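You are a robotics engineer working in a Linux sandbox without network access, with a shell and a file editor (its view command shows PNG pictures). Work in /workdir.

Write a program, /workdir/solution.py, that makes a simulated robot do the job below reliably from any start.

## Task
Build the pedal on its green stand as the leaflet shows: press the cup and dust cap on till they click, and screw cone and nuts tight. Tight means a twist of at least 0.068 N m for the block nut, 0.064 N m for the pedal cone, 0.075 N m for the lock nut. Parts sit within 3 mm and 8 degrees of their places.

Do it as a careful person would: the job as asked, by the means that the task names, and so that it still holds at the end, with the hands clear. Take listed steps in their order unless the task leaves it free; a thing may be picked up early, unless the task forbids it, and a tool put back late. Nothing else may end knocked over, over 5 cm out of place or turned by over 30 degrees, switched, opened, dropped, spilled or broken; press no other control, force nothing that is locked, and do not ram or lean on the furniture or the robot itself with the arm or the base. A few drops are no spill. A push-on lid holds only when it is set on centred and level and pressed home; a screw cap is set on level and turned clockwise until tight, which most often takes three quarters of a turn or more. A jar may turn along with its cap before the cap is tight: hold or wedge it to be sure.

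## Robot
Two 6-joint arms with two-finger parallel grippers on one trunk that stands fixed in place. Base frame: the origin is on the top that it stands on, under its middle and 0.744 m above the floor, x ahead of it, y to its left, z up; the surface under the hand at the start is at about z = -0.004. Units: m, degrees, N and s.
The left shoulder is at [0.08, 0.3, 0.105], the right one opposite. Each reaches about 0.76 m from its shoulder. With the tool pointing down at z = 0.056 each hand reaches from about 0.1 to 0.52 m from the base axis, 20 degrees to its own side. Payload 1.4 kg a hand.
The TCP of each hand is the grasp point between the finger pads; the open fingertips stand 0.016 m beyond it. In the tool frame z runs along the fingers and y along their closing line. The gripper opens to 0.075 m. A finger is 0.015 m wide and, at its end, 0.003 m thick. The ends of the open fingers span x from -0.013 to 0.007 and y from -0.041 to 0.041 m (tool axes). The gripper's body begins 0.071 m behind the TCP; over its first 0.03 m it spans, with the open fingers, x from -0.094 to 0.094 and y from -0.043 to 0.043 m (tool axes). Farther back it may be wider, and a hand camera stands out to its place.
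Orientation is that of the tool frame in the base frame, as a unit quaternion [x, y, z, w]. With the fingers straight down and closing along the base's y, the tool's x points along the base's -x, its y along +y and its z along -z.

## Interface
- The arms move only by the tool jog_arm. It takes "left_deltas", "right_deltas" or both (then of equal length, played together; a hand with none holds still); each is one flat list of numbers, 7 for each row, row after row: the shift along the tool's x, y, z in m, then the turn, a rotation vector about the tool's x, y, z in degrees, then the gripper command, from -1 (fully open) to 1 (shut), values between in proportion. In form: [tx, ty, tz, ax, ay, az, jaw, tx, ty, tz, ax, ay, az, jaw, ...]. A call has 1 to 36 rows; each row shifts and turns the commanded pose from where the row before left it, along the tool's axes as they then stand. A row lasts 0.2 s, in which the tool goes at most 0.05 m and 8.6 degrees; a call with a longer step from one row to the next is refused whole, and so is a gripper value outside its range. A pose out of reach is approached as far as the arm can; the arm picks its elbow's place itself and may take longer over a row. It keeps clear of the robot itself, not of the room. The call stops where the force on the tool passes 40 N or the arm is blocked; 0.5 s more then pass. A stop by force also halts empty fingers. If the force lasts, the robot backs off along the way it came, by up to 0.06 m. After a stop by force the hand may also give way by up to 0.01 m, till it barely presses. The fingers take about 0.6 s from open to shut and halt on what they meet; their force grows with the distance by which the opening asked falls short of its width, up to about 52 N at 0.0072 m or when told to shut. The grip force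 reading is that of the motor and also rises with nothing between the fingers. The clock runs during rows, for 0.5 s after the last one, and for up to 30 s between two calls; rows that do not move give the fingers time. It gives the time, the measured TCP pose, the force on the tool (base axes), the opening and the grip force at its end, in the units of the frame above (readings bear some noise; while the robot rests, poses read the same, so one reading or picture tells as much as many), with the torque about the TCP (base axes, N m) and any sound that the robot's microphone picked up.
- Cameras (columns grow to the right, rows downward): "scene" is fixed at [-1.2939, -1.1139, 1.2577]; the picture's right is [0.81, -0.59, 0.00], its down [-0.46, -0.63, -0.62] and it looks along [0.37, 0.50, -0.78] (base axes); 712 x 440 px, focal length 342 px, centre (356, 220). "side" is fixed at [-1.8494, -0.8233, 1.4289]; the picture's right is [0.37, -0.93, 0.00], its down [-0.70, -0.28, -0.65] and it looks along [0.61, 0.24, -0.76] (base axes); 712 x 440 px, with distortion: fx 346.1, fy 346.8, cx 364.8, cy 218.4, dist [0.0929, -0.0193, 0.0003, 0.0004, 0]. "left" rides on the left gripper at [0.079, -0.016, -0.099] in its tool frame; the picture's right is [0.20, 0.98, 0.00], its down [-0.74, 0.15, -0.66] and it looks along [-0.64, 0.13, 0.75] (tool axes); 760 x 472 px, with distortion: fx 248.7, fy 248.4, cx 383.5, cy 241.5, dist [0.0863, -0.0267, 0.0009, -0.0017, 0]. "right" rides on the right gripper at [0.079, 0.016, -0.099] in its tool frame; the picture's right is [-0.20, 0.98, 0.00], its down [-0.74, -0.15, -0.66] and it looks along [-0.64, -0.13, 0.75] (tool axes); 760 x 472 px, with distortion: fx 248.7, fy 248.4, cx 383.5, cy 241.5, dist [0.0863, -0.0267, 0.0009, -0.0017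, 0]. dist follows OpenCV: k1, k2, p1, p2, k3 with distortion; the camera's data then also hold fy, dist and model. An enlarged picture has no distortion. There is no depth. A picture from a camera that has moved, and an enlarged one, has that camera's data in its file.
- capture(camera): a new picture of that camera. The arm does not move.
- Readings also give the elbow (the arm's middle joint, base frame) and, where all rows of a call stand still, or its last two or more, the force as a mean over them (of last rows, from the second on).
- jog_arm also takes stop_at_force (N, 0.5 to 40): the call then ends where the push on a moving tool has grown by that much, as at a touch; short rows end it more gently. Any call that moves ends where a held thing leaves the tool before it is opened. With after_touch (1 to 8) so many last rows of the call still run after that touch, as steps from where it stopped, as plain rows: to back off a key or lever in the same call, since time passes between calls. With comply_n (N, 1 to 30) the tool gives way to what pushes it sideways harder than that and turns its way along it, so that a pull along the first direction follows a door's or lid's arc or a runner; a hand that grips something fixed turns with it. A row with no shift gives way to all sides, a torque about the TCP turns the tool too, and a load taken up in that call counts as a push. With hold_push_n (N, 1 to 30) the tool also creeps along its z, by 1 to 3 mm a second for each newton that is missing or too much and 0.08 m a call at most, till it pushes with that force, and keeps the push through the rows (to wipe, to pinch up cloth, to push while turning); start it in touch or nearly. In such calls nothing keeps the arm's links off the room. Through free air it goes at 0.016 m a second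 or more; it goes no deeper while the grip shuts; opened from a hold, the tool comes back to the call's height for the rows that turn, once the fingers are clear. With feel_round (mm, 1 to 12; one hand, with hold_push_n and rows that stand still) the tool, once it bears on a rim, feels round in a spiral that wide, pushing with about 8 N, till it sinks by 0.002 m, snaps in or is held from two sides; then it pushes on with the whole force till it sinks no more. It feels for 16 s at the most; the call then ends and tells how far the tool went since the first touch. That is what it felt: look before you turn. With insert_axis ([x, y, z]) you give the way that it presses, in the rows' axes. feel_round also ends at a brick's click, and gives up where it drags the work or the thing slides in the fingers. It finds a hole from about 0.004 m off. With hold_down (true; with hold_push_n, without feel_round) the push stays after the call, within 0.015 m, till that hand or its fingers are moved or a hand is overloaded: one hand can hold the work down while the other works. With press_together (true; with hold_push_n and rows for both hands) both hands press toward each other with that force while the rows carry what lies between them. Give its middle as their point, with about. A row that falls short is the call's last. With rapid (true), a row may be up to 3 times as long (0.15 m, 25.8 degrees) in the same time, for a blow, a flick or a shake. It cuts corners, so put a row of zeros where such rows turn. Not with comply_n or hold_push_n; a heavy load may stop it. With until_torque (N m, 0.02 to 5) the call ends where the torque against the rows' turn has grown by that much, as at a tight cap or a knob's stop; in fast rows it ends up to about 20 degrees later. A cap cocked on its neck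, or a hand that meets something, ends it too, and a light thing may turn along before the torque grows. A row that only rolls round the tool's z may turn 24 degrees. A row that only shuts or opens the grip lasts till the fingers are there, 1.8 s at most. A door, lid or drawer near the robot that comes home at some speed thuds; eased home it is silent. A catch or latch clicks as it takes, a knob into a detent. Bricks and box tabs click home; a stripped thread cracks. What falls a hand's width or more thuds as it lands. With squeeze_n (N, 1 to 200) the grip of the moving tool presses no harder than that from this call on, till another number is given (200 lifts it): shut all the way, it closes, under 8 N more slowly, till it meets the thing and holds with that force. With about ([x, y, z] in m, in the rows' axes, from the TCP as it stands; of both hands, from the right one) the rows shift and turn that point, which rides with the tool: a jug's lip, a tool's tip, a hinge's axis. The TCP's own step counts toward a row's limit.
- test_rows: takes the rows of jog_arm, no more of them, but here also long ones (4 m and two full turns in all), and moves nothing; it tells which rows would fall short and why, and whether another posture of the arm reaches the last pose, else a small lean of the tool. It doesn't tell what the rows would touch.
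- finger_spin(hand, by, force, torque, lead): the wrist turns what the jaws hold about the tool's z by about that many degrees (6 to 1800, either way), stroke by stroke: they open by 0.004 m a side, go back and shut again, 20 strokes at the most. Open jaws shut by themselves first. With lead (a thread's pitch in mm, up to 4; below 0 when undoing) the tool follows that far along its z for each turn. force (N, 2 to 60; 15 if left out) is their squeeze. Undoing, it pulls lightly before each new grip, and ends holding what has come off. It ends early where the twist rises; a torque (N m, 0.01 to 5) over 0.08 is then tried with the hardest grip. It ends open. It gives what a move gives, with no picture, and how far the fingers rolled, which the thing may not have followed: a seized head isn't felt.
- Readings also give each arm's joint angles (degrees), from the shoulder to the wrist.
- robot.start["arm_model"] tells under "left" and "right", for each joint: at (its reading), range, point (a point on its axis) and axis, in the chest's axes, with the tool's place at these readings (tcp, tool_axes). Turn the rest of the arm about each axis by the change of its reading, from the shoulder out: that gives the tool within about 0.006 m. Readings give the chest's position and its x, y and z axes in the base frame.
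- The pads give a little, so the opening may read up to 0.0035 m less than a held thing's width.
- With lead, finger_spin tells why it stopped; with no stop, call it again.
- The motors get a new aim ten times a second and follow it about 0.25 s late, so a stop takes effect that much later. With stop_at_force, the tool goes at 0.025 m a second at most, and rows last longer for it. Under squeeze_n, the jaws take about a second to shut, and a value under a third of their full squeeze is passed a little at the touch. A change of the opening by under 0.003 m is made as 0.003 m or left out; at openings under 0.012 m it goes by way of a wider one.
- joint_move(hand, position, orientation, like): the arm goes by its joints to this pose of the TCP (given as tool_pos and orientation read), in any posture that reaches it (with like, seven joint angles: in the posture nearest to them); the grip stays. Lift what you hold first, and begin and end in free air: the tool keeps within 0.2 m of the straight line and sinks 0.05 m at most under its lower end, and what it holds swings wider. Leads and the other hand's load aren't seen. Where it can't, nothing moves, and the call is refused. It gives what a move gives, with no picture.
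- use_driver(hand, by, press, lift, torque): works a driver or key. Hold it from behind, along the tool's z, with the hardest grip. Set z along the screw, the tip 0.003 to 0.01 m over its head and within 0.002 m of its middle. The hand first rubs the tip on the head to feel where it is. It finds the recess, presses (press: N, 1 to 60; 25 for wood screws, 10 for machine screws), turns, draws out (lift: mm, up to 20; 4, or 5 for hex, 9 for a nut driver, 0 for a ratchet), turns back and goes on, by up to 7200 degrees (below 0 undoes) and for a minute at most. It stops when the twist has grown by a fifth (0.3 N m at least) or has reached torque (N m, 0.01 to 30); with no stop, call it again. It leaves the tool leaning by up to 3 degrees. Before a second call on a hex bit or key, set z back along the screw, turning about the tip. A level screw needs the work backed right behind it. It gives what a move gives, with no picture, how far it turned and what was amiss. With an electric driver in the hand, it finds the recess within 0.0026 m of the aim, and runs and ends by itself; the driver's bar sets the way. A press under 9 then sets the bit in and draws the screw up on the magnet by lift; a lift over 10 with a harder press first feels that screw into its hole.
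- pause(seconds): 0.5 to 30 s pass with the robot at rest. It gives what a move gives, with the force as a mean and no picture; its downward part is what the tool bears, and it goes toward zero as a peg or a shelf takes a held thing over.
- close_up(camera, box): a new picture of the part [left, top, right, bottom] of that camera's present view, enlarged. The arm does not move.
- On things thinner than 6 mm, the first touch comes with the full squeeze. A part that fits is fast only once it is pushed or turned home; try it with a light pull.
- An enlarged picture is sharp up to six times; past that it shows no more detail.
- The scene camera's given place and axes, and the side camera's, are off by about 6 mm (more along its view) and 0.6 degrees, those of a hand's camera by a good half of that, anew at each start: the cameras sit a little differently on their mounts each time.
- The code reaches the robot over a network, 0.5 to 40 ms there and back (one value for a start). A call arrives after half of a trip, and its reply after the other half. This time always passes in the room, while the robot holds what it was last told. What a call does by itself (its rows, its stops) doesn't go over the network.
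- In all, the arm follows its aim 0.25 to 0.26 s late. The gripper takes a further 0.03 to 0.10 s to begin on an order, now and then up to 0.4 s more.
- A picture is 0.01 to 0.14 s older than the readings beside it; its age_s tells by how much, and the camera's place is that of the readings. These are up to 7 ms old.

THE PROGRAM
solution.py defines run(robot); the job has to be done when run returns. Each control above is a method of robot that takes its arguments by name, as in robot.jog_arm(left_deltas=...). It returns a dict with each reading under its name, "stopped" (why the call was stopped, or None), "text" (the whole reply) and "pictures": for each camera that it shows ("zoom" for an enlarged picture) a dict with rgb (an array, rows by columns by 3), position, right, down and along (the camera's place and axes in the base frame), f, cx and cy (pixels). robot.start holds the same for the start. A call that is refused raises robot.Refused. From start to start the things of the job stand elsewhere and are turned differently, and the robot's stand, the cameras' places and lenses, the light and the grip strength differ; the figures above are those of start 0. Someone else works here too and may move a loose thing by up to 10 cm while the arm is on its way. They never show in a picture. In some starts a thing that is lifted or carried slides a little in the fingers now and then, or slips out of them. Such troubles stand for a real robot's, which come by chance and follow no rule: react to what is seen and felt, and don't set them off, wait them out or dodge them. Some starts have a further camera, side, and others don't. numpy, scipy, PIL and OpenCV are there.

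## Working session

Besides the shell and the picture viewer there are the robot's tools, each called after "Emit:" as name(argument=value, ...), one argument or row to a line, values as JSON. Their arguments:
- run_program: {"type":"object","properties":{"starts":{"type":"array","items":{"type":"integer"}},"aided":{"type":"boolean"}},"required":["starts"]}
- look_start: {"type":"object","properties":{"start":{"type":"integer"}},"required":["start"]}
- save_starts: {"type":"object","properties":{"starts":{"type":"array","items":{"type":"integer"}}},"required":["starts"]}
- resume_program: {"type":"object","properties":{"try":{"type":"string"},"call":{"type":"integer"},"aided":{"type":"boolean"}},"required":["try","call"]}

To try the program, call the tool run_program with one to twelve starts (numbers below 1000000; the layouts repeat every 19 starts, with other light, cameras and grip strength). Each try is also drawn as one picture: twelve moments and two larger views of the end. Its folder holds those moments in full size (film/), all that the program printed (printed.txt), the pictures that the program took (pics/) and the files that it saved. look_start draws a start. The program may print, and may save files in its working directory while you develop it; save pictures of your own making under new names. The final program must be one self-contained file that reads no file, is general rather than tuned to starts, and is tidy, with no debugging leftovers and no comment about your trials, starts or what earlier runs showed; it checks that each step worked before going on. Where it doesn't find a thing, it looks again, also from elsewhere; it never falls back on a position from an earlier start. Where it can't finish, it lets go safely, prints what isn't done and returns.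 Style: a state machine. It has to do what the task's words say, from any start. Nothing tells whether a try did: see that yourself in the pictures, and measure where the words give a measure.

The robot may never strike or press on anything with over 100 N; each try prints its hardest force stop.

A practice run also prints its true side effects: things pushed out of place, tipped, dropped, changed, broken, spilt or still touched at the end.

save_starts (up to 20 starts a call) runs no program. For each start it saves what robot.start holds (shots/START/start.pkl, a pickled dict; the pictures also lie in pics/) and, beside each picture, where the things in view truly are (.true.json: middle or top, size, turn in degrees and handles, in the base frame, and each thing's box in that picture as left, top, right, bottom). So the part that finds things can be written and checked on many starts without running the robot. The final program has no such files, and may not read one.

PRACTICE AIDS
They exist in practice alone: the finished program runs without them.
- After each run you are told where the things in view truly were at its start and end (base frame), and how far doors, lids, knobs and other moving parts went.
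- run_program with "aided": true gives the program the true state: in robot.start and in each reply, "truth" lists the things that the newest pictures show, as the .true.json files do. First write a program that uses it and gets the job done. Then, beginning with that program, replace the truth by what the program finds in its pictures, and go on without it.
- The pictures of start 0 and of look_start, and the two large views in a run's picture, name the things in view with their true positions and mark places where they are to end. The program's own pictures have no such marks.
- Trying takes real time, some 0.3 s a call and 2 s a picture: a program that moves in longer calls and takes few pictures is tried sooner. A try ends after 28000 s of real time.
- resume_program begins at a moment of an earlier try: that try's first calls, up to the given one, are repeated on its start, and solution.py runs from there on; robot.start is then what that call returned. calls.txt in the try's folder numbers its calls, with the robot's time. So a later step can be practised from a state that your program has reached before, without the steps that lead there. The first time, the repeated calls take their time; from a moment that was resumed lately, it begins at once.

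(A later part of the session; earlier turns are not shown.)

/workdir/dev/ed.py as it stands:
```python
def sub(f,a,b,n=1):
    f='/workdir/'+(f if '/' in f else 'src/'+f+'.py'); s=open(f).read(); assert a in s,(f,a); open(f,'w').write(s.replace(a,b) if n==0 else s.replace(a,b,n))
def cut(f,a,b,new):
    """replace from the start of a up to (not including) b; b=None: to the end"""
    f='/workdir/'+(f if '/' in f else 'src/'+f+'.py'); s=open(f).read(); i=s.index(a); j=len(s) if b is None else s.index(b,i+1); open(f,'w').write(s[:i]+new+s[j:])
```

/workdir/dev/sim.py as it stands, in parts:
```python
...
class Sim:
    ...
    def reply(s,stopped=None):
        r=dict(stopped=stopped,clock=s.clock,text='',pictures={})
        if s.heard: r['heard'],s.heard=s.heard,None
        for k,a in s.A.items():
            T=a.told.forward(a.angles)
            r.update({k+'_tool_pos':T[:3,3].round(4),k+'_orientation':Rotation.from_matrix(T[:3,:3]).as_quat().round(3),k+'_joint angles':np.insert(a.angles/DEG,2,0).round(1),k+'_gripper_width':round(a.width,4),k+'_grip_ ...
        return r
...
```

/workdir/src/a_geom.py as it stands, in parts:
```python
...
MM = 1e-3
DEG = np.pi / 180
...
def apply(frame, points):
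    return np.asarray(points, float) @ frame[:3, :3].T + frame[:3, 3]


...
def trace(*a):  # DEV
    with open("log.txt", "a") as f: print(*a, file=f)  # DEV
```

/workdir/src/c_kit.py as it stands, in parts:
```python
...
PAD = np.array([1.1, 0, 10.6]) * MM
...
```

View /workdir/pics/m1.png

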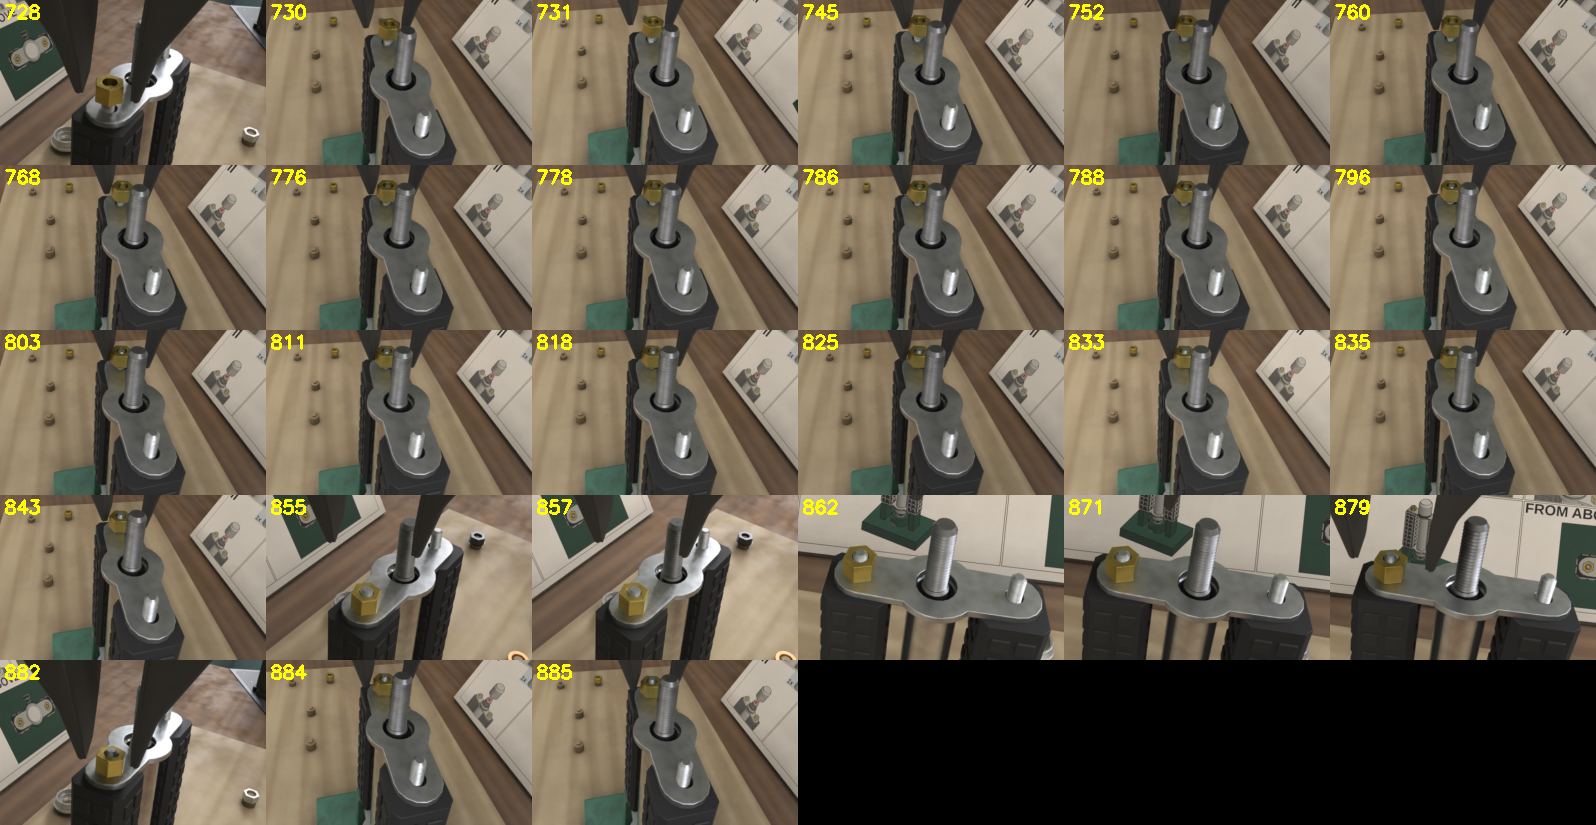

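View /workdir/pics/m2.png

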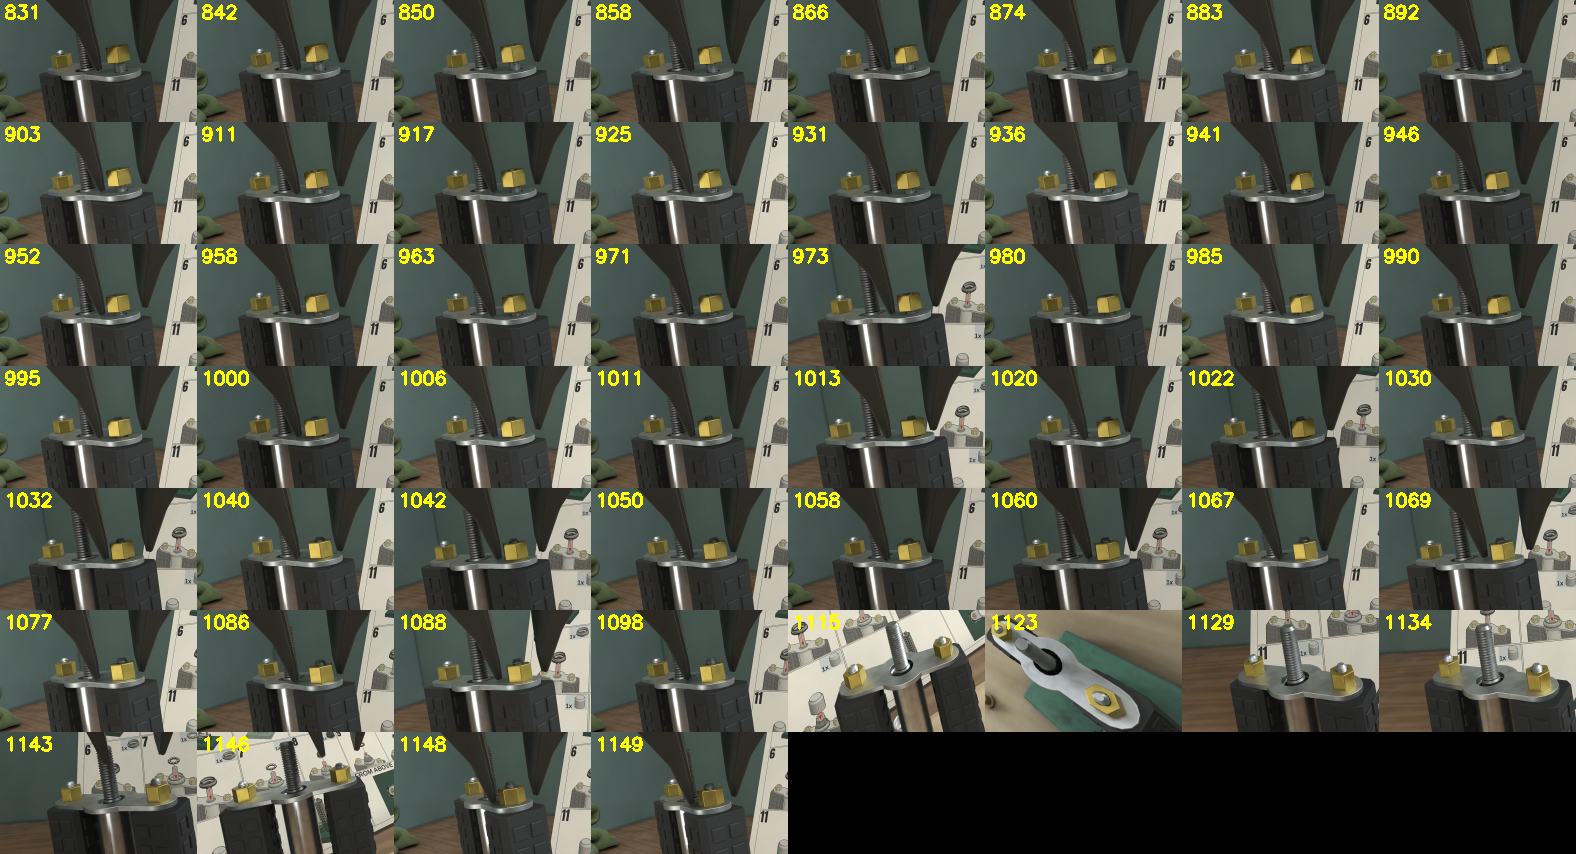

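```bash
cd /workdir && cat dev/rec.py dev/build.py; cat dev/fx; sed -n '/def turning/,/def pressing/p' src/j_plan.py; grep -n "def follow_stand" -A32 src/h_cell.py; grep -n "def look\b" -A12 src/h_cell.py;  grep -n "def things" -A12 src/h_cell.py; grep -n "furniture" src/h_cell.py
```

```text
import pickle,time,os,traceback
np.set_printoptions(precision=2,suppress=True,linewidth=170)
JOB=[None]; COUNT=[0]
class Stop(BaseException): pass
def _wrap():
    look=Arm.look
    def logged(self,points=None,*a,**k):
        v=look(self,points,*a,**k); c=JOB[0].cell; v.n=self.robot.pics-1
        e=dict(n=v.n,side=self.side,frame=v.frame,hand=self.hand,width=self.width,angles=self.angles,clock=self.reply['clock'],pic=dict(f=v.focal[0],fy=v.focal[1],cx=v.centre[0]+.5,cy=v.centre[1]+.5,dist=v.dist),truth=self.robot.truth,call=self.robot.calls,arms=[(a.hand,a.width,a.mount,a.real.chain(a.angles)[1]) for a in c.arms],parts=[(p.kind.name,None if p.frame is None else p.place,bool(p.holder)) for p in c.parts])
        with open('views.pkl','ab') as f: pickle.dump(e,f)
        return v
    Arm.look=logged
_wrap()
class Spy:
    def __init__(s,robot): s.r=robot; s.start=robot.start; s.Refused=robot.Refused; s.truth=robot.start.get('truth'); s.calls=s.pics=0; s.clock=0; s.t0=time.time()
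    def __getattr__(s,n):
        def call(**k):
            if time.time()-s.t0>globals().get('WALL_LIMIT',9000) or s.clock>globals().get('SIM_LIMIT',1e9): raise Stop
            r=getattr(s.r,n)(**k); s.calls+=1; s.pics+=n in('capture','close_up'); s.clock=r.get('clock',s.clock)
            if r.get('pictures'): s.truth=r.get('truth')
            odd={k:v for k,v in r.items() if k in('heard','stopped') and v}
            if odd: trace('  !!',s.calls,n,odd)
            return r
        return call
def note(*a): r=JOB[0].cell.arms[0].robot; trace('[%d %.0fs %.0fw %.0fc p%d]'%(r.calls,r.clock,time.time()-r.t0,time.process_time(),r.pics),*a)
def watch(job,state,trouble=None):
    if trouble is not None:
        note('SETBACK',state.name,repr(trouble))
        if not isinstance(trouble,Setback): trace(traceback.format_exc())
    else:
        if state is State.DECIDE: checkpoint(job)
        note('==',state.name,job.steps[0].kind.name if job.steps else '')
class _P(pickle.Pickler):
    def persistent_id(s,o):
        if isinstance(o,Spy): return 'robot'
        if isinstance(o,Step): return 'STEPS[%d]'%STEPS.index(o)
        if isinstance(o,Band): return repr(o)
        if isinstance(o,State): return 'State.'+o.name
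        if isinstance(o,(Shape,Kind)):
            for k,v in globals().items():
                if v is o and k.isupper(): return k
        if isinstance(o,type) and globals().get(o.__name__) is o and o.__module__==Arm.__module__: return o.__name__
def checkpoint(job):
    c=job.cell; keep=c._hands,c.postures,job.planner.postures; c._hands={}; c.postures=job.planner.postures=None
    for a in c.arms: a.reply={k:v for k,v in a.reply.items() if k not in('pictures','truth')}; a.lens={**a.lens,'rgb':np.zeros((472,760,0))}
    with open('ck%d.pkl'%c.arms[0].robot.calls,'wb') as f: _P(f).dump(job)
    c._hands,c.postures,job.planner.postures=keep
def unpack(data,robot):
    import io
    class U(pickle.Unpickler):
        def persistent_load(s,k): return robot if k=='robot' else eval(k)
    job=U(io.BytesIO(data)).load(); r=np.random.default_rng(0)
    job.cell.postures=r.uniform(*Cell.POSTURE_RANGE,(12000,6))*DEG; job.planner.postures=r.uniform(*Planner.MEETING_RANGE,(15000,6))*DEG
    for a in job.cell.arms: a.__dict__.setdefault('remainder',np.zeros(6))
    job.planner.__dict__.setdefault('daring',False); job.handler.gauge.__dict__.setdefault('firm',False)
    return job
def tweak(job,robot): pass
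def run(robot):
    import base64,zlib
    robot=Spy(robot)
    if 'CK' in globals(): job=unpack(zlib.decompress(base64.b64decode(CK)),robot); job.first=State.DECIDE; robot.calls=CKCALL
    else: job=Job(robot)
    JOB[0]=job; job.troubles=Exception; tweak(job,robot)
    try: job.run()
    except Stop: note('TIME UP'); print('dev limit at',job.steps[0].kind.name)
    note('END')
import glob,re,sys
out=''
for f in sorted(glob.glob('/workdir/src/[0-9a-z]*.py')):
    s=re.sub(r'^from [a-z]_\w+ import \*\n','',open(f).read(),flags=re.M).strip('\n')
    out+=s+('\n' if f.endswith('0_head.py') else '\n\n\n')
args=[]
for n in sys.argv[1:]:
    if n.endswith('.pkl'):
        import base64,zlib; args+=['CK=%r'%base64.b64encode(zlib.compress(open(n,'rb').read())),'CKCALL='+re.findall(r'ck(\d+)',n)[0]]
    else: args.append(n)
if not args: out=re.sub(r'^.*# DEV\n','',out,flags=re.M)
for n in args: out+=(open(f'/workdir/dev/{n}.py').read() if '=' not in n else n+'\n')+'\n'
open('/workdir/solution.py','w').write(out.rstrip('\n')+'\n')
compile(out,'solution.py','exec')
#!/bin/bash
# fx RUN: the strokes just before each FIX setback
grep -vE "test_rows|crept|pedal" /workdir/runs/$1/log.txt | grep -E "turning|shut|turned|SETBACK FIX|part" | awk '/turning/{t=$2" lean"int($4)" hi"int($5)" sp"int($6)} /part/{p=$2} /shut/{s=sprintf("p%s S%s:%.1f/%d",p,$2,$3*1000,$4)} /turned/{s=s sprintf(" %s:%.1f/%.2f", $2,$3*1000,$5)} /SETBACK/{sub(/.*Setback/,""); print t,"|",s,"|",substr($0,1,100)}'
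    def turning(self, part):
        """The best (descent to a nut, angle through which the hand can swing, half of it to either side)."""
        step, choices = part.step, []
        flanks = apply(step.frame(), np.array([(0, 3.5, 5), (0, -3.5, 5)]) * MM)
        for arm, lean in itertools.product(self.cell.arms, np.array([14, 21, 28, 36, 45]) * DEG):
            grip, arc = grip_at(step.hold, step.hold.lowest * MM, lean), []
            for azimuth in heading(-arm.foot) + np.arange(-90, 91, 5) * DEG:
                angles = arm.reach(grip.hand(shifted(step.held_at(part.frame[2, 3], azimuth), 3 * MM * EZ)))
                lowest, crowding = grip.hand(step.held_at(0, azimuth)), None
                if arm.real.margin(angles) > self.MARGIN:
                    crowding = self.crowding(arm, angles, lowest, around(grip), self.stack(step))
                arc = [] if crowding is None else [*arc, (azimuth, crowding + 0.3 * self.strain(arm, angles))]
                shown = not STAND.hides(flanks, (lowest @ arm.mount)[:3, 3], 0).any()
                for first in range(len(arc) - 5 if shown or not step.x else 0):
                    span, worst = azimuth - arc[first][0], max(cost for _, cost in arc[first:])
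                    choices.append((worst + 3 / span + lean, arm, grip, azimuth, span))
        for _, arm, grip, azimuth, span in sorted(choices, key=lambda choice: choice[0]):
            descent = self.fixing(arm, part, grip, azimuth - span / 2)
            if descent:
                return descent, span
        return None, 0.0
211:    def follow_stand(self):
212-        """Looks whether the stand has moved on the board, and takes the frame of all poses along with it."""
213-        def cost(offsets, postures):
214-            known = np.min([np.linalg.norm(postures - angles, axis=1) for angles, _, _ in arm.sightings], axis=0)
215-            away = np.linalg.norm(postures - arm.angles, axis=1)
216-            return 8 * np.abs(np.linalg.norm(offsets, axis=1) - 0.25) + known + 0.35 * away
217-
218-        arm = min(self.arms, key=lambda arm: (arm.part is not None, norm(arm.hand[:2, 3])))
219-        self.park(arm.twin)
220-        for attempt in range(3):
221-            postures = self.viewpoints(arm, self.STAND_POINTS, cost, self.furniture + arm.twin.bodies())
222-            if not self.go_to_any(arm, itertools.islice(postures, attempt, None)):
223-                return
224-            near = self.sight_stand(arm, 5 * DEG)[1]
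225-            fit = near if near.score > 0.4 else find_stand(arm.look())
226-            moved = pose(apply(fit.frame, 0.1 * EZ) * (1, 1, 0), rotation(EZ * wrap(heading(fit.frame[:3, 0]), np.pi)))
227-            trace("  stand moved", fit.score, difference(moved, HERE) / np.repeat([MM, DEG], 3))  # DEV
228-            if fit.score > 0.4 and norm(difference(moved, HERE) / np.repeat([2.5 * MM, 0.7 * DEG], 3)) > 1:
229-                self.move_frame(inverse(moved))
230-            elif fit is near:
231-                return
232-
233-    def move_frame(self, change):
234-        self.board, self.backdrop = change @ self.board, placed(self.backdrop, change)
235-        for part in self.parts:
236-            if part.frame is not None and not (part.step or part.holder):
237-                part.frame = change @ part.frame
238-        for arm in self.arms:
239-            arm.drawn = arm.drawn.bent(np.zeros((7, 6)), change)
240-            arm.sightings = [(angles, change @ camera, covariance) for angles, camera, covariance in arm.sightings]
241-            arm.recalibrate()
242-        self._hands.clear()
243-
149:    def look(self, arm, points=None, without=(), **options):
150-        """A picture in which all but the shapes and parts in without count as standing in the way."""
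151-        blockers = [body for body in self.things(without) + self.plinths + arm.twin.bodies() if body[0] not in without]
152-        return arm.look(points, blockers, **options)
153-
154-    # getting to know the place
155-
156-    def raise_arm(self, arm):
157-        """Puts an arm up, slowly, since nothing around it has been seen yet. Tells whether it came up freely."""
158-        self._hands.clear()
159-        arm.real, high = arm.told, np.r_[np.clip(arm.angles[0], 0, arm.PARKED[0]), arm.HIGH[1:]]
160-        if arm.command(stepped([arm.aim, high], 10 * MM)):
161-            return False
61:    def things(self, without=()):
62-        return self.floor + self.furniture + self.small_things(without)
63-
64-    def heard(self, *words):
65-        return any(word in sound for arm in self.arms for sound in arm.sounds for word in words)
66-
67-    def hush(self):
68-        for arm in self.arms:
69-            arm.sounds.clear()
70-
71-    def hands(self, arm):
72-        """The hand's pose in each of the sample postures."""
73-        if arm not in self._hands:
32:    def furniture(self):
62:        return self.floor + self.furniture + self.small_things(without)
221:            postures = self.viewpoints(arm, self.STAND_POINTS, cost, self.furniture + arm.twin.bodies())
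253:            blockers = self.furniture + arm.twin.bodies()
270:        goals = [goal for goal in goals if clearance(arm.bodies(goal), self.furniture, 50 * MM) >= 50 * MM]
```

```bash
cd /workdir && grep -n "DEV" src/l_fix.py; sed -n 18,62p src/h_cell.py; grep -n "^BLOCK\b\|^BLOCK =\|clarity" src/c_kit.py; grep -n "^def best_fit" -A28 src/g_find.py src/d_view.py | cut -d- -f3-
```

```text
71:            trace("  shut", round(azimuth / DEG), arm.width, arm.reply[arm.side + "_grip_force"], "LIFTED" if lift else "")  # DEV
91:            trace("  turned", round(end / DEG), arm.width, arm.reply[arm.side + "_grip_force"], twists[-1])  # DEV
103:        trace("  turning", arm.side, "lean", np.arccos(-descent.grip.frame[2, 2]) / DEG, high / DEG, span / DEG)  # DEV
136:        trace("  pressing", arm.side, "lean", np.arccos(-descent.grip.frame[2, 2]) / DEG, descent.yaw / DEG)  # DEV
156:            trace("  push", force, moved / MM, arm.reply[arm.side + "_wrist_force"], arm.width, stopped)  # DEV
        self.random = np.random.default_rng(0)
        self.postures = self.random.uniform(*self.POSTURE_RANGE, (12000, 6)) * DEG
        self.setbacks = 0
        self._hands = {}

    @property
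    def floor(self):
        return [(TABLE, self.board), (BOARD, self.board)]

    @property
    def trunk_axes(self):
        return rotation(EZ * (heading(self.arms[0].foot - self.arms[1].foot) - np.pi / 2))

    @property
    def furniture(self):
        """The leaflet, the wall behind it, and the robot's pole, which stands between the arms' feet."""
        pole = np.mean([arm.foot - self.trunk_axes @ arm.told.points[0] for arm in self.arms], axis=0)
        return [*self.backdrop, (POLE, pose(pole, self.trunk_axes))]

    @property
    def plinths(self):
        return [(PLINTH, pose(arm.foot, self.trunk_axes)) for arm in self.arms]

    def peg(self, step):
        return self.board @ pose(np.array(step.peg) * MM)

    def inward(self, points):
        """How far inside the board's rim the points lie."""
        return (BOARD_HALF - np.abs(apply(inverse(self.board), points)[..., :2])).min(axis=-1)

    def ground(self, part):
        """Raises a part that seems to have sunk into the board or the table."""
        corners = apply(part.frame, part.shape.corners)
        sunk = np.where(self.inward(corners) > 6 * MM, 0, TABLE_LEVEL) - corners[:, 2]
        part.frame = shifted(part.frame, max(0.0, sunk.max()) * EZ)

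    def small_things(self, without=()):
        """The stand, the parts that no hand holds, and the bare pegs."""
        lying = [part for part in self.parts if part.frame is not None and part.holder is None]
        pegs = [pose(self.peg(step)[:3, 3] * (1, 1, 0)) for step in STEPS]
        return [(STAND, HERE), *((part.shape, part.frame) for part in lying if part not in without),
                *((PEG, peg) for peg in pegs if all(norm(part.frame[:2, 3] - peg[:2, 3]) > 12 * MM for part in lying))]

    def things(self, without=()):
        return self.floor + self.furniture + self.small_things(without)
129:    clarity: float  # the share of its edges that a picture of it usually shows
172:BLOCK = Kind("tread block", block_shape(), 4, True, (0, 90),
250:    clarity: dict = field(default_factory=dict)  # how well it has last shown in the hand, for each arm's camera
265:        self.holder, self.frame, self.step, self.clarity = holder, frame, None, {}
src/g_find.py:18:def best_fit(view, bodies, guesses, reach, doubt, tries=3, middle=None):
    """Slides each guessed frame over the picture by up to reach pixels, and fits the likeliest places."""
    middle = bodies[0][0].middle if middle is None else middle
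    pixels = max(shape.radius for shape, _ in bodies) * view.focal[0] / norm(apply(guesses[0], middle) - view.eye)
    cell = int(np.clip(round(pixels / 35), 2, 4))
    places = [(score, guess, swung(view, guess, apply(guess, middle), shift)) for guess in guesses
              for score, shift in view.slide(placed(bodies, guess), reach, cell, tries)]
    places.sort(key=lambda place: -place[0])
    fits = [fit_edges([view], bodies, frame, doubt(guess), guess, (2.5 * cell, 2 * cell, 4, 3, 2))
            for _, guess, frame in places[:tries]]
    best = max(fits, key=lambda fit: fit.merit, default=Fit(guesses[0]))
    if best.score == 0:
        return best
    loosened = fit_edges([view], bodies, best.frame, doubt(best.expected), best.expected,
                         (7 * cell, 4 * cell, 2 * cell, 4, 2))
    return max(best, loosened, key=lambda fit: fit.merit)


def find_stand(view):
    """The best fit of the stand to the greenest patches of a picture whose camera is placed in the base frame."""
    green = cv2.medianBlur(view.tone[..., 2] - 0.3 * view.tone[..., 1], 5)
    usual, most = np.percentile(green, [80, 99.9])
    best = Fit(HERE)
    for share in (0.5, 0.7, 0.3):
        mask = (green > usual + share * (most - usual)).astype(np.uint8)
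        mask = cv2.morphologyEx(mask, cv2.MORPH_CLOSE, np.ones((7, 7), np.uint8))
        _, _, stats, centres = cv2.connectedComponentsWithStats(mask)
        for area, centre in zip(stats[1:, cv2.CC_STAT_AREA], centres[1:]):
            spot = on_level(view, centre, 25 * MM)[0]
```

```bash
cd /workdir/dev && export PYTHONPATH=.:$PYTHONPATH && python3 - <<'E'
from ed import *
sub('l_fix','''arm.reply[arm.side + "_grip_force"], twists[-1])  # DEV''','''arm.reply[arm.side + "_grip_force"], twists[-1])  # DEV
            trace("    load", np.array(arm.reply[arm.side + "_wrist_force"]), (arm.aim - arm.angles) / DEG, "slack", arm.slack / np.repeat([MM, DEG], 3), "enough %.3f" % enough, "pad", apply(arm.hand, PAD) / MM)  # DEV''')
E
cd .. && sed -n 172,175p src/c_kit.py; python3 dev/build.py rec WALL_LIMIT=13500 SIM_LIMIT=1800
```

```text
BLOCK = Kind("tread block", block_shape(), 4, True, (0, 90),
             [Band(23, FOUR_FLATS, 55, 25), Band(23, FOUR_FLATS, 68, 12, cost=0.5), Band(23, FOUR_FLATS, 60, 20, -5, 1),
              Band(27.6, range(45, 360, 90), 55, 25, cost=2)], 0.78, 35,
             [Band(width, range(turn, 360, 90), 69, None, 8, 3)
```

Emit:
run_program(
  starts=[236,245,235,242],
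  aided=true,
)

```text
start 236: the program ran to its end; ended at 1800 s after 1190 calls; force stops 0; side effects: none; picture: runs/041_start236/film.png
truly, at the start (base frame, m): chrome barrel middle [0.592, 0.045, 0.047], turned -168.0 degrees; tread block middle [0.649, 0.104, 0.047], turned -156.0 degrees; tread block middle [0.778, 0.184, 0.007], turned 86.0 degrees; end plate middle [0.606, 0.145, 0.018], turned -168.0 degrees; copper washer middle [0.353, 0.085, 0.017], turned -168.0 degrees; block nut middle [0.689, 0.189, 0.017], turned -168.0 degrees; pedal cup middle [0.372, -0.003, 0.018], turned -168.0 degrees; dust cap middle [0.182, -0.046, 0.008], turned -107.0 degrees; pedal stand middle [0.469, 0.069, 0.09], turned -168.0 degrees; rubber-block footpedal board middle [0.469, 0.069, 0.008], turned -168.0 degrees; leaflet middle [0.572, -0.158, 0.128], turned -169.0 degrees
truly, at the end (base frame, m): chrome barrel middle [0.47, 0.069, 0.103], turned -179.0 degrees; tread block middle [0.495, 0.075, 0.103], turned -77.0 degrees; tread block middle [0.445, 0.064, 0.103], turned 102.0 degrees; end plate middle [0.469, 0.07, 0.145], turned -168.0 degrees; ball cage middle [0.314, -0.015, 0.017], turned -168.0 degrees; copper washer middle [0.353, 0.085, 0.017], turned -168.0 degrees; block nut middle [0.7, 0.14, 0.017], turned -168.0 degrees; block nut middle [0.495, 0.075, 0.153], turned -14.0 degrees; pedal cup middle [0.372, -0.003, 0.018], turned -168.0 degrees; lock nut middle [0.295, 0.073, 0.017], turned -168.0 degrees; dust cap middle [0.182, -0.046, 0.008], turned -107.0 degrees; pedal stand middle [0.47, 0.069, 0.09], turned -168.0 degrees; rubber-block footpedal board middle [0.469, 0.069, 0.008], turned -168.0 degrees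; leaflet middle [0.572, -0.158, 0.128], turned -169.0 degrees
The barrel is in place.
PICK: the left arm has fallen short
PICK: the left arm has fallen short
The tread block is in place.
PICK: the tread block is not where it was
PICK: no arm can take the tread block
PUT_ON: the tread block does not slide down
The tread block is in place.
PICK: no arm can take the end plate
The end plate is in place.
PICK: the left arm has fallen short
PICK: the block nut has moved
RECOVER: the left arm has fallen short
PICK: the left arm cannot reach
PICK: no arm can take the block nut
FIX: the left arm cannot reach
FIX: the fingers are not on the block nut
FIX: the fingers are not on the block nut
FIX: the left arm cannot reach
dev limit at block nut

start 245: the program ran to its end; ended at 1801 s after 1214 calls; force stops 0; side effects: rp cup is still touched; picture: runs/041_start245/film.png
truly, at the start (base frame, m): chrome barrel middle [0.376, 0.226, 0.044], turned -85.0 degrees; tread block middle [0.34, 0.238, 0.044], turned -8.0 degrees; tread block middle [0.221, 0.397, 0.032], turned -102.0 degrees; end plate middle [0.279, 0.253, 0.014], turned -85.0 degrees; ball cage middle [0.401, -0.058, 0.014], turned -85.0 degrees; block nut middle [0.296, 0.345, 0.014], turned -85.0 degrees; pedal cup middle [0.446, 0.102, 0.011], turned 87.0 degrees; pedal cone middle [0.406, -0.118, 0.014], turned -85.0 degrees; dust cap middle [0.295, -0.164, 0.017], turned 100.0 degrees; pedal stand middle [0.336, 0.107, 0.087], turned -85.0 degrees; rubber-block footpedal board middle [0.336, 0.107, 0.005], turned -85.0 degrees; leaflet middle [0.607, 0.046, 0.125], turned -78.0 degrees; green work shorts middle [0.318, 0.624, 0.026], its own corners (two of the hem, then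 the upper outer ends) [[0.324, 0.67, -0.007], [0.196, 0.65, -0.007], [0.206, 0.546, -0.002], [0.356, 0.533, -0.006]], the middle of its top edge [0.244, 0.597, -0.007], 18% lying open; nose spring middle [0.419, -0.217, -0.264], turned -85.0 degrees; saddle spring middle [0.336, -0.219, -0.26], turned -85.0 degrees; saddle spring middle [0.256, -0.226, -0.26], turned -85.0 degrees
truly, at the end (base frame, m): chrome barrel middle [0.334, 0.095, 0.1], turned -141.0 degrees; tread block middle [0.342, 0.119, 0.1], turned -110.0 degrees; tread block middle [0.325, 0.07, 0.1], turned 71.0 degrees; end plate middle [0.334, 0.095, 0.141], turned -110.0 degrees; ball cage middle [0.4, -0.058, 0.014], turned -85.0 degrees; copper washer middle [0.305, -0.006, 0.014], turned -85.0 degrees; block nut middle [0.343, 0.119, 0.146], turned 142.0 degrees; block nut middle [0.325, 0.07, 0.146], turned 131.0 degrees; pedal cup middle [0.446, 0.101, 0.011], turned 81.0 degrees; pedal cone middle [0.405, -0.118, 0.014], turned -85.0 degrees; lock nut middle [0.31, -0.066, 0.013], turned -85.0 degrees; dust cap middle [0.295, -0.165, 0.017], turned 100.0 degrees; pedal stand middle [0.334, 0.095, 0.087], turned -109.0 degrees; rubber-block footpedal board middle [0.336, 0.107, 0.005], turned -85.0 degrees; leaflet middle [0.607, 0.046, 0.125], turned -78.0 degrees; sprung saddle board middle [0.316, 0.105, -0.282], turned -85.0 degrees
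The barrel is in place.
The tread block is in place.
The tread block is in place.
The end plate is in place.
The block nut is in place.
FIX: the right arm was stopped: stopped in row 4 (right hand): the held thing left the tool; the commanded pose is now the measured one
The block nut is in place.
dev limit at cup

start 235: the program ran to its end; ended at 1803 s after 1212 calls; force stops 0; side effects: rp cup is still touched; picture: runs/041_start235/film.png
truly, at the start (base frame, m): chrome barrel middle [0.426, 0.172, 0.05], turned -122.0 degrees; tread block middle [0.261, 0.186, 0.05], turned 52.0 degrees; tread block middle [0.524, 0.282, 0.05], turned 127.0 degrees; end plate middle [0.363, 0.252, 0.021], turned -122.0 degrees; ball cage middle [0.277, -0.071, 0.02], turned -122.0 degrees; block nut middle [0.431, 0.315, 0.02], turned -122.0 degrees; block nut middle [0.389, 0.341, 0.02], turned -122.0 degrees; pedal cup middle [0.361, -0.009, 0.017], turned -24.0 degrees; pedal cone middle [0.245, -0.122, 0.02], turned -122.0 degrees; pedal stand middle [0.323, 0.1, 0.093], turned -122.0 degrees; rubber-block footpedal board middle [0.323, 0.1, 0.011], turned -122.0 degrees; green work shorts middle [0.615, 0.527, 0.032], its own corners (two of the hem, then the upper outer ends) [[0.647, 0.56, 0.0], [0.533, 0.62, 0.0], [0.479, 0.531, 0.004], [0.592, 0.431, 0.001]], the middle of its top edge [0.54, 0.549, 0.0], 18% lying open; leaflet middle [0.531, -0.046, 0.131], turned -119.0 degrees; saddle spring middle [0.129, -0.162, -0.254], turned -122.0 degrees
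truly, at the end (base frame, m): chrome barrel middle [0.322, 0.1, 0.106], turned -122.0 degrees; tread block middle [0.309, 0.077, 0.106], turned 58.0 degrees; tread block middle [0.336, 0.122, 0.106], turned 55.0 degrees; end plate middle [0.322, 0.1, 0.148], turned -123.0 degrees; block nut middle [0.309, 0.078, 0.152], turned 65.0 degrees; block nut middle [0.336, 0.122, 0.152], turned 62.0 degrees; pedal cup middle [0.324, 0.099, 0.209], turned -17.0 degrees; pedal stand middle [0.323, 0.1, 0.093], turned -122.0 degrees; rubber-block footpedal board middle [0.323, 0.1, 0.011], turned -122.0 degrees; leaflet middle [0.531, -0.046, 0.131], turned -119.0 degrees
The barrel is in place.
The tread block is in place.
The tread block is in place.
The end plate is in place.
The block nut is in place.
The block nut is in place.
dev limit at cup

start 242: the program ran to its end; ended at 1804 s after 1210 calls; force stops 0; side effects: none; picture: runs/041_start242/film.png
truly, at the start (base frame, m): chrome barrel middle [0.479, 0.146, 0.045], turned -143.0 degrees; tread block middle [0.269, 0.153, 0.045], turned 163.0 degrees; tread block middle [0.633, 0.121, 0.006], turned 30.0 degrees; end plate middle [0.45, 0.243, 0.015], turned -143.0 degrees; block nut middle [0.537, 0.277, 0.015], turned -143.0 degrees; block nut middle [0.507, 0.317, 0.015], turned -143.0 degrees; pedal stand middle [0.357, 0.117, 0.088], turned -143.0 degrees; rubber-block footpedal board middle [0.357, 0.117, 0.006], turned -143.0 degrees; leaflet middle [0.519, -0.096, 0.126], turned -141.0 degrees; green work shorts middle [0.785, 0.406, 0.027], its own corners (two of the hem, then the upper outer ends) [[0.828, 0.425, -0.005], [0.743, 0.523, -0.006], [0.66, 0.46, -0.001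], [0.729, 0.326, -0.005]], the middle of its top edge [0.724, 0.454, -0.005], 18% lying open; saddle top middle [0.361, 0.12, -0.207], turned -143.0 degrees; sprung saddle board middle [0.345, 0.133, -0.281], turned -143.0 degrees
truly, at the end (base frame, m): chrome barrel middle [0.357, 0.117, 0.101], turned -141.0 degrees; tread block middle [0.377, 0.133, 0.101], turned 141.0 degrees; tread block middle [0.336, 0.101, 0.101], turned 126.0 degrees; end plate middle [0.357, 0.117, 0.142], turned -142.0 degrees; block nut middle [0.336, 0.102, 0.148], turned 99.0 degrees; block nut middle [0.378, 0.133, 0.147], turned 9.0 degrees; pedal cup middle [0.344, -0.019, 0.012], turned 22.0 degrees; pedal stand middle [0.357, 0.117, 0.088], turned -143.0 degrees; rubber-block footpedal board middle [0.357, 0.117, 0.006], turned -143.0 degrees; leaflet middle [0.519, -0.096, 0.126], turned -141.0 degrees; saddle top middle [0.361, 0.12, -0.207], turned -143.0 degrees
The barrel is in place.
The tread block is in place.
PICK: no arm can take the tread block
PUT_ON: the tread block does not slide down
The tread block is in place.
The end plate is in place.
The block nut is in place.
dev limit at block nut
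```

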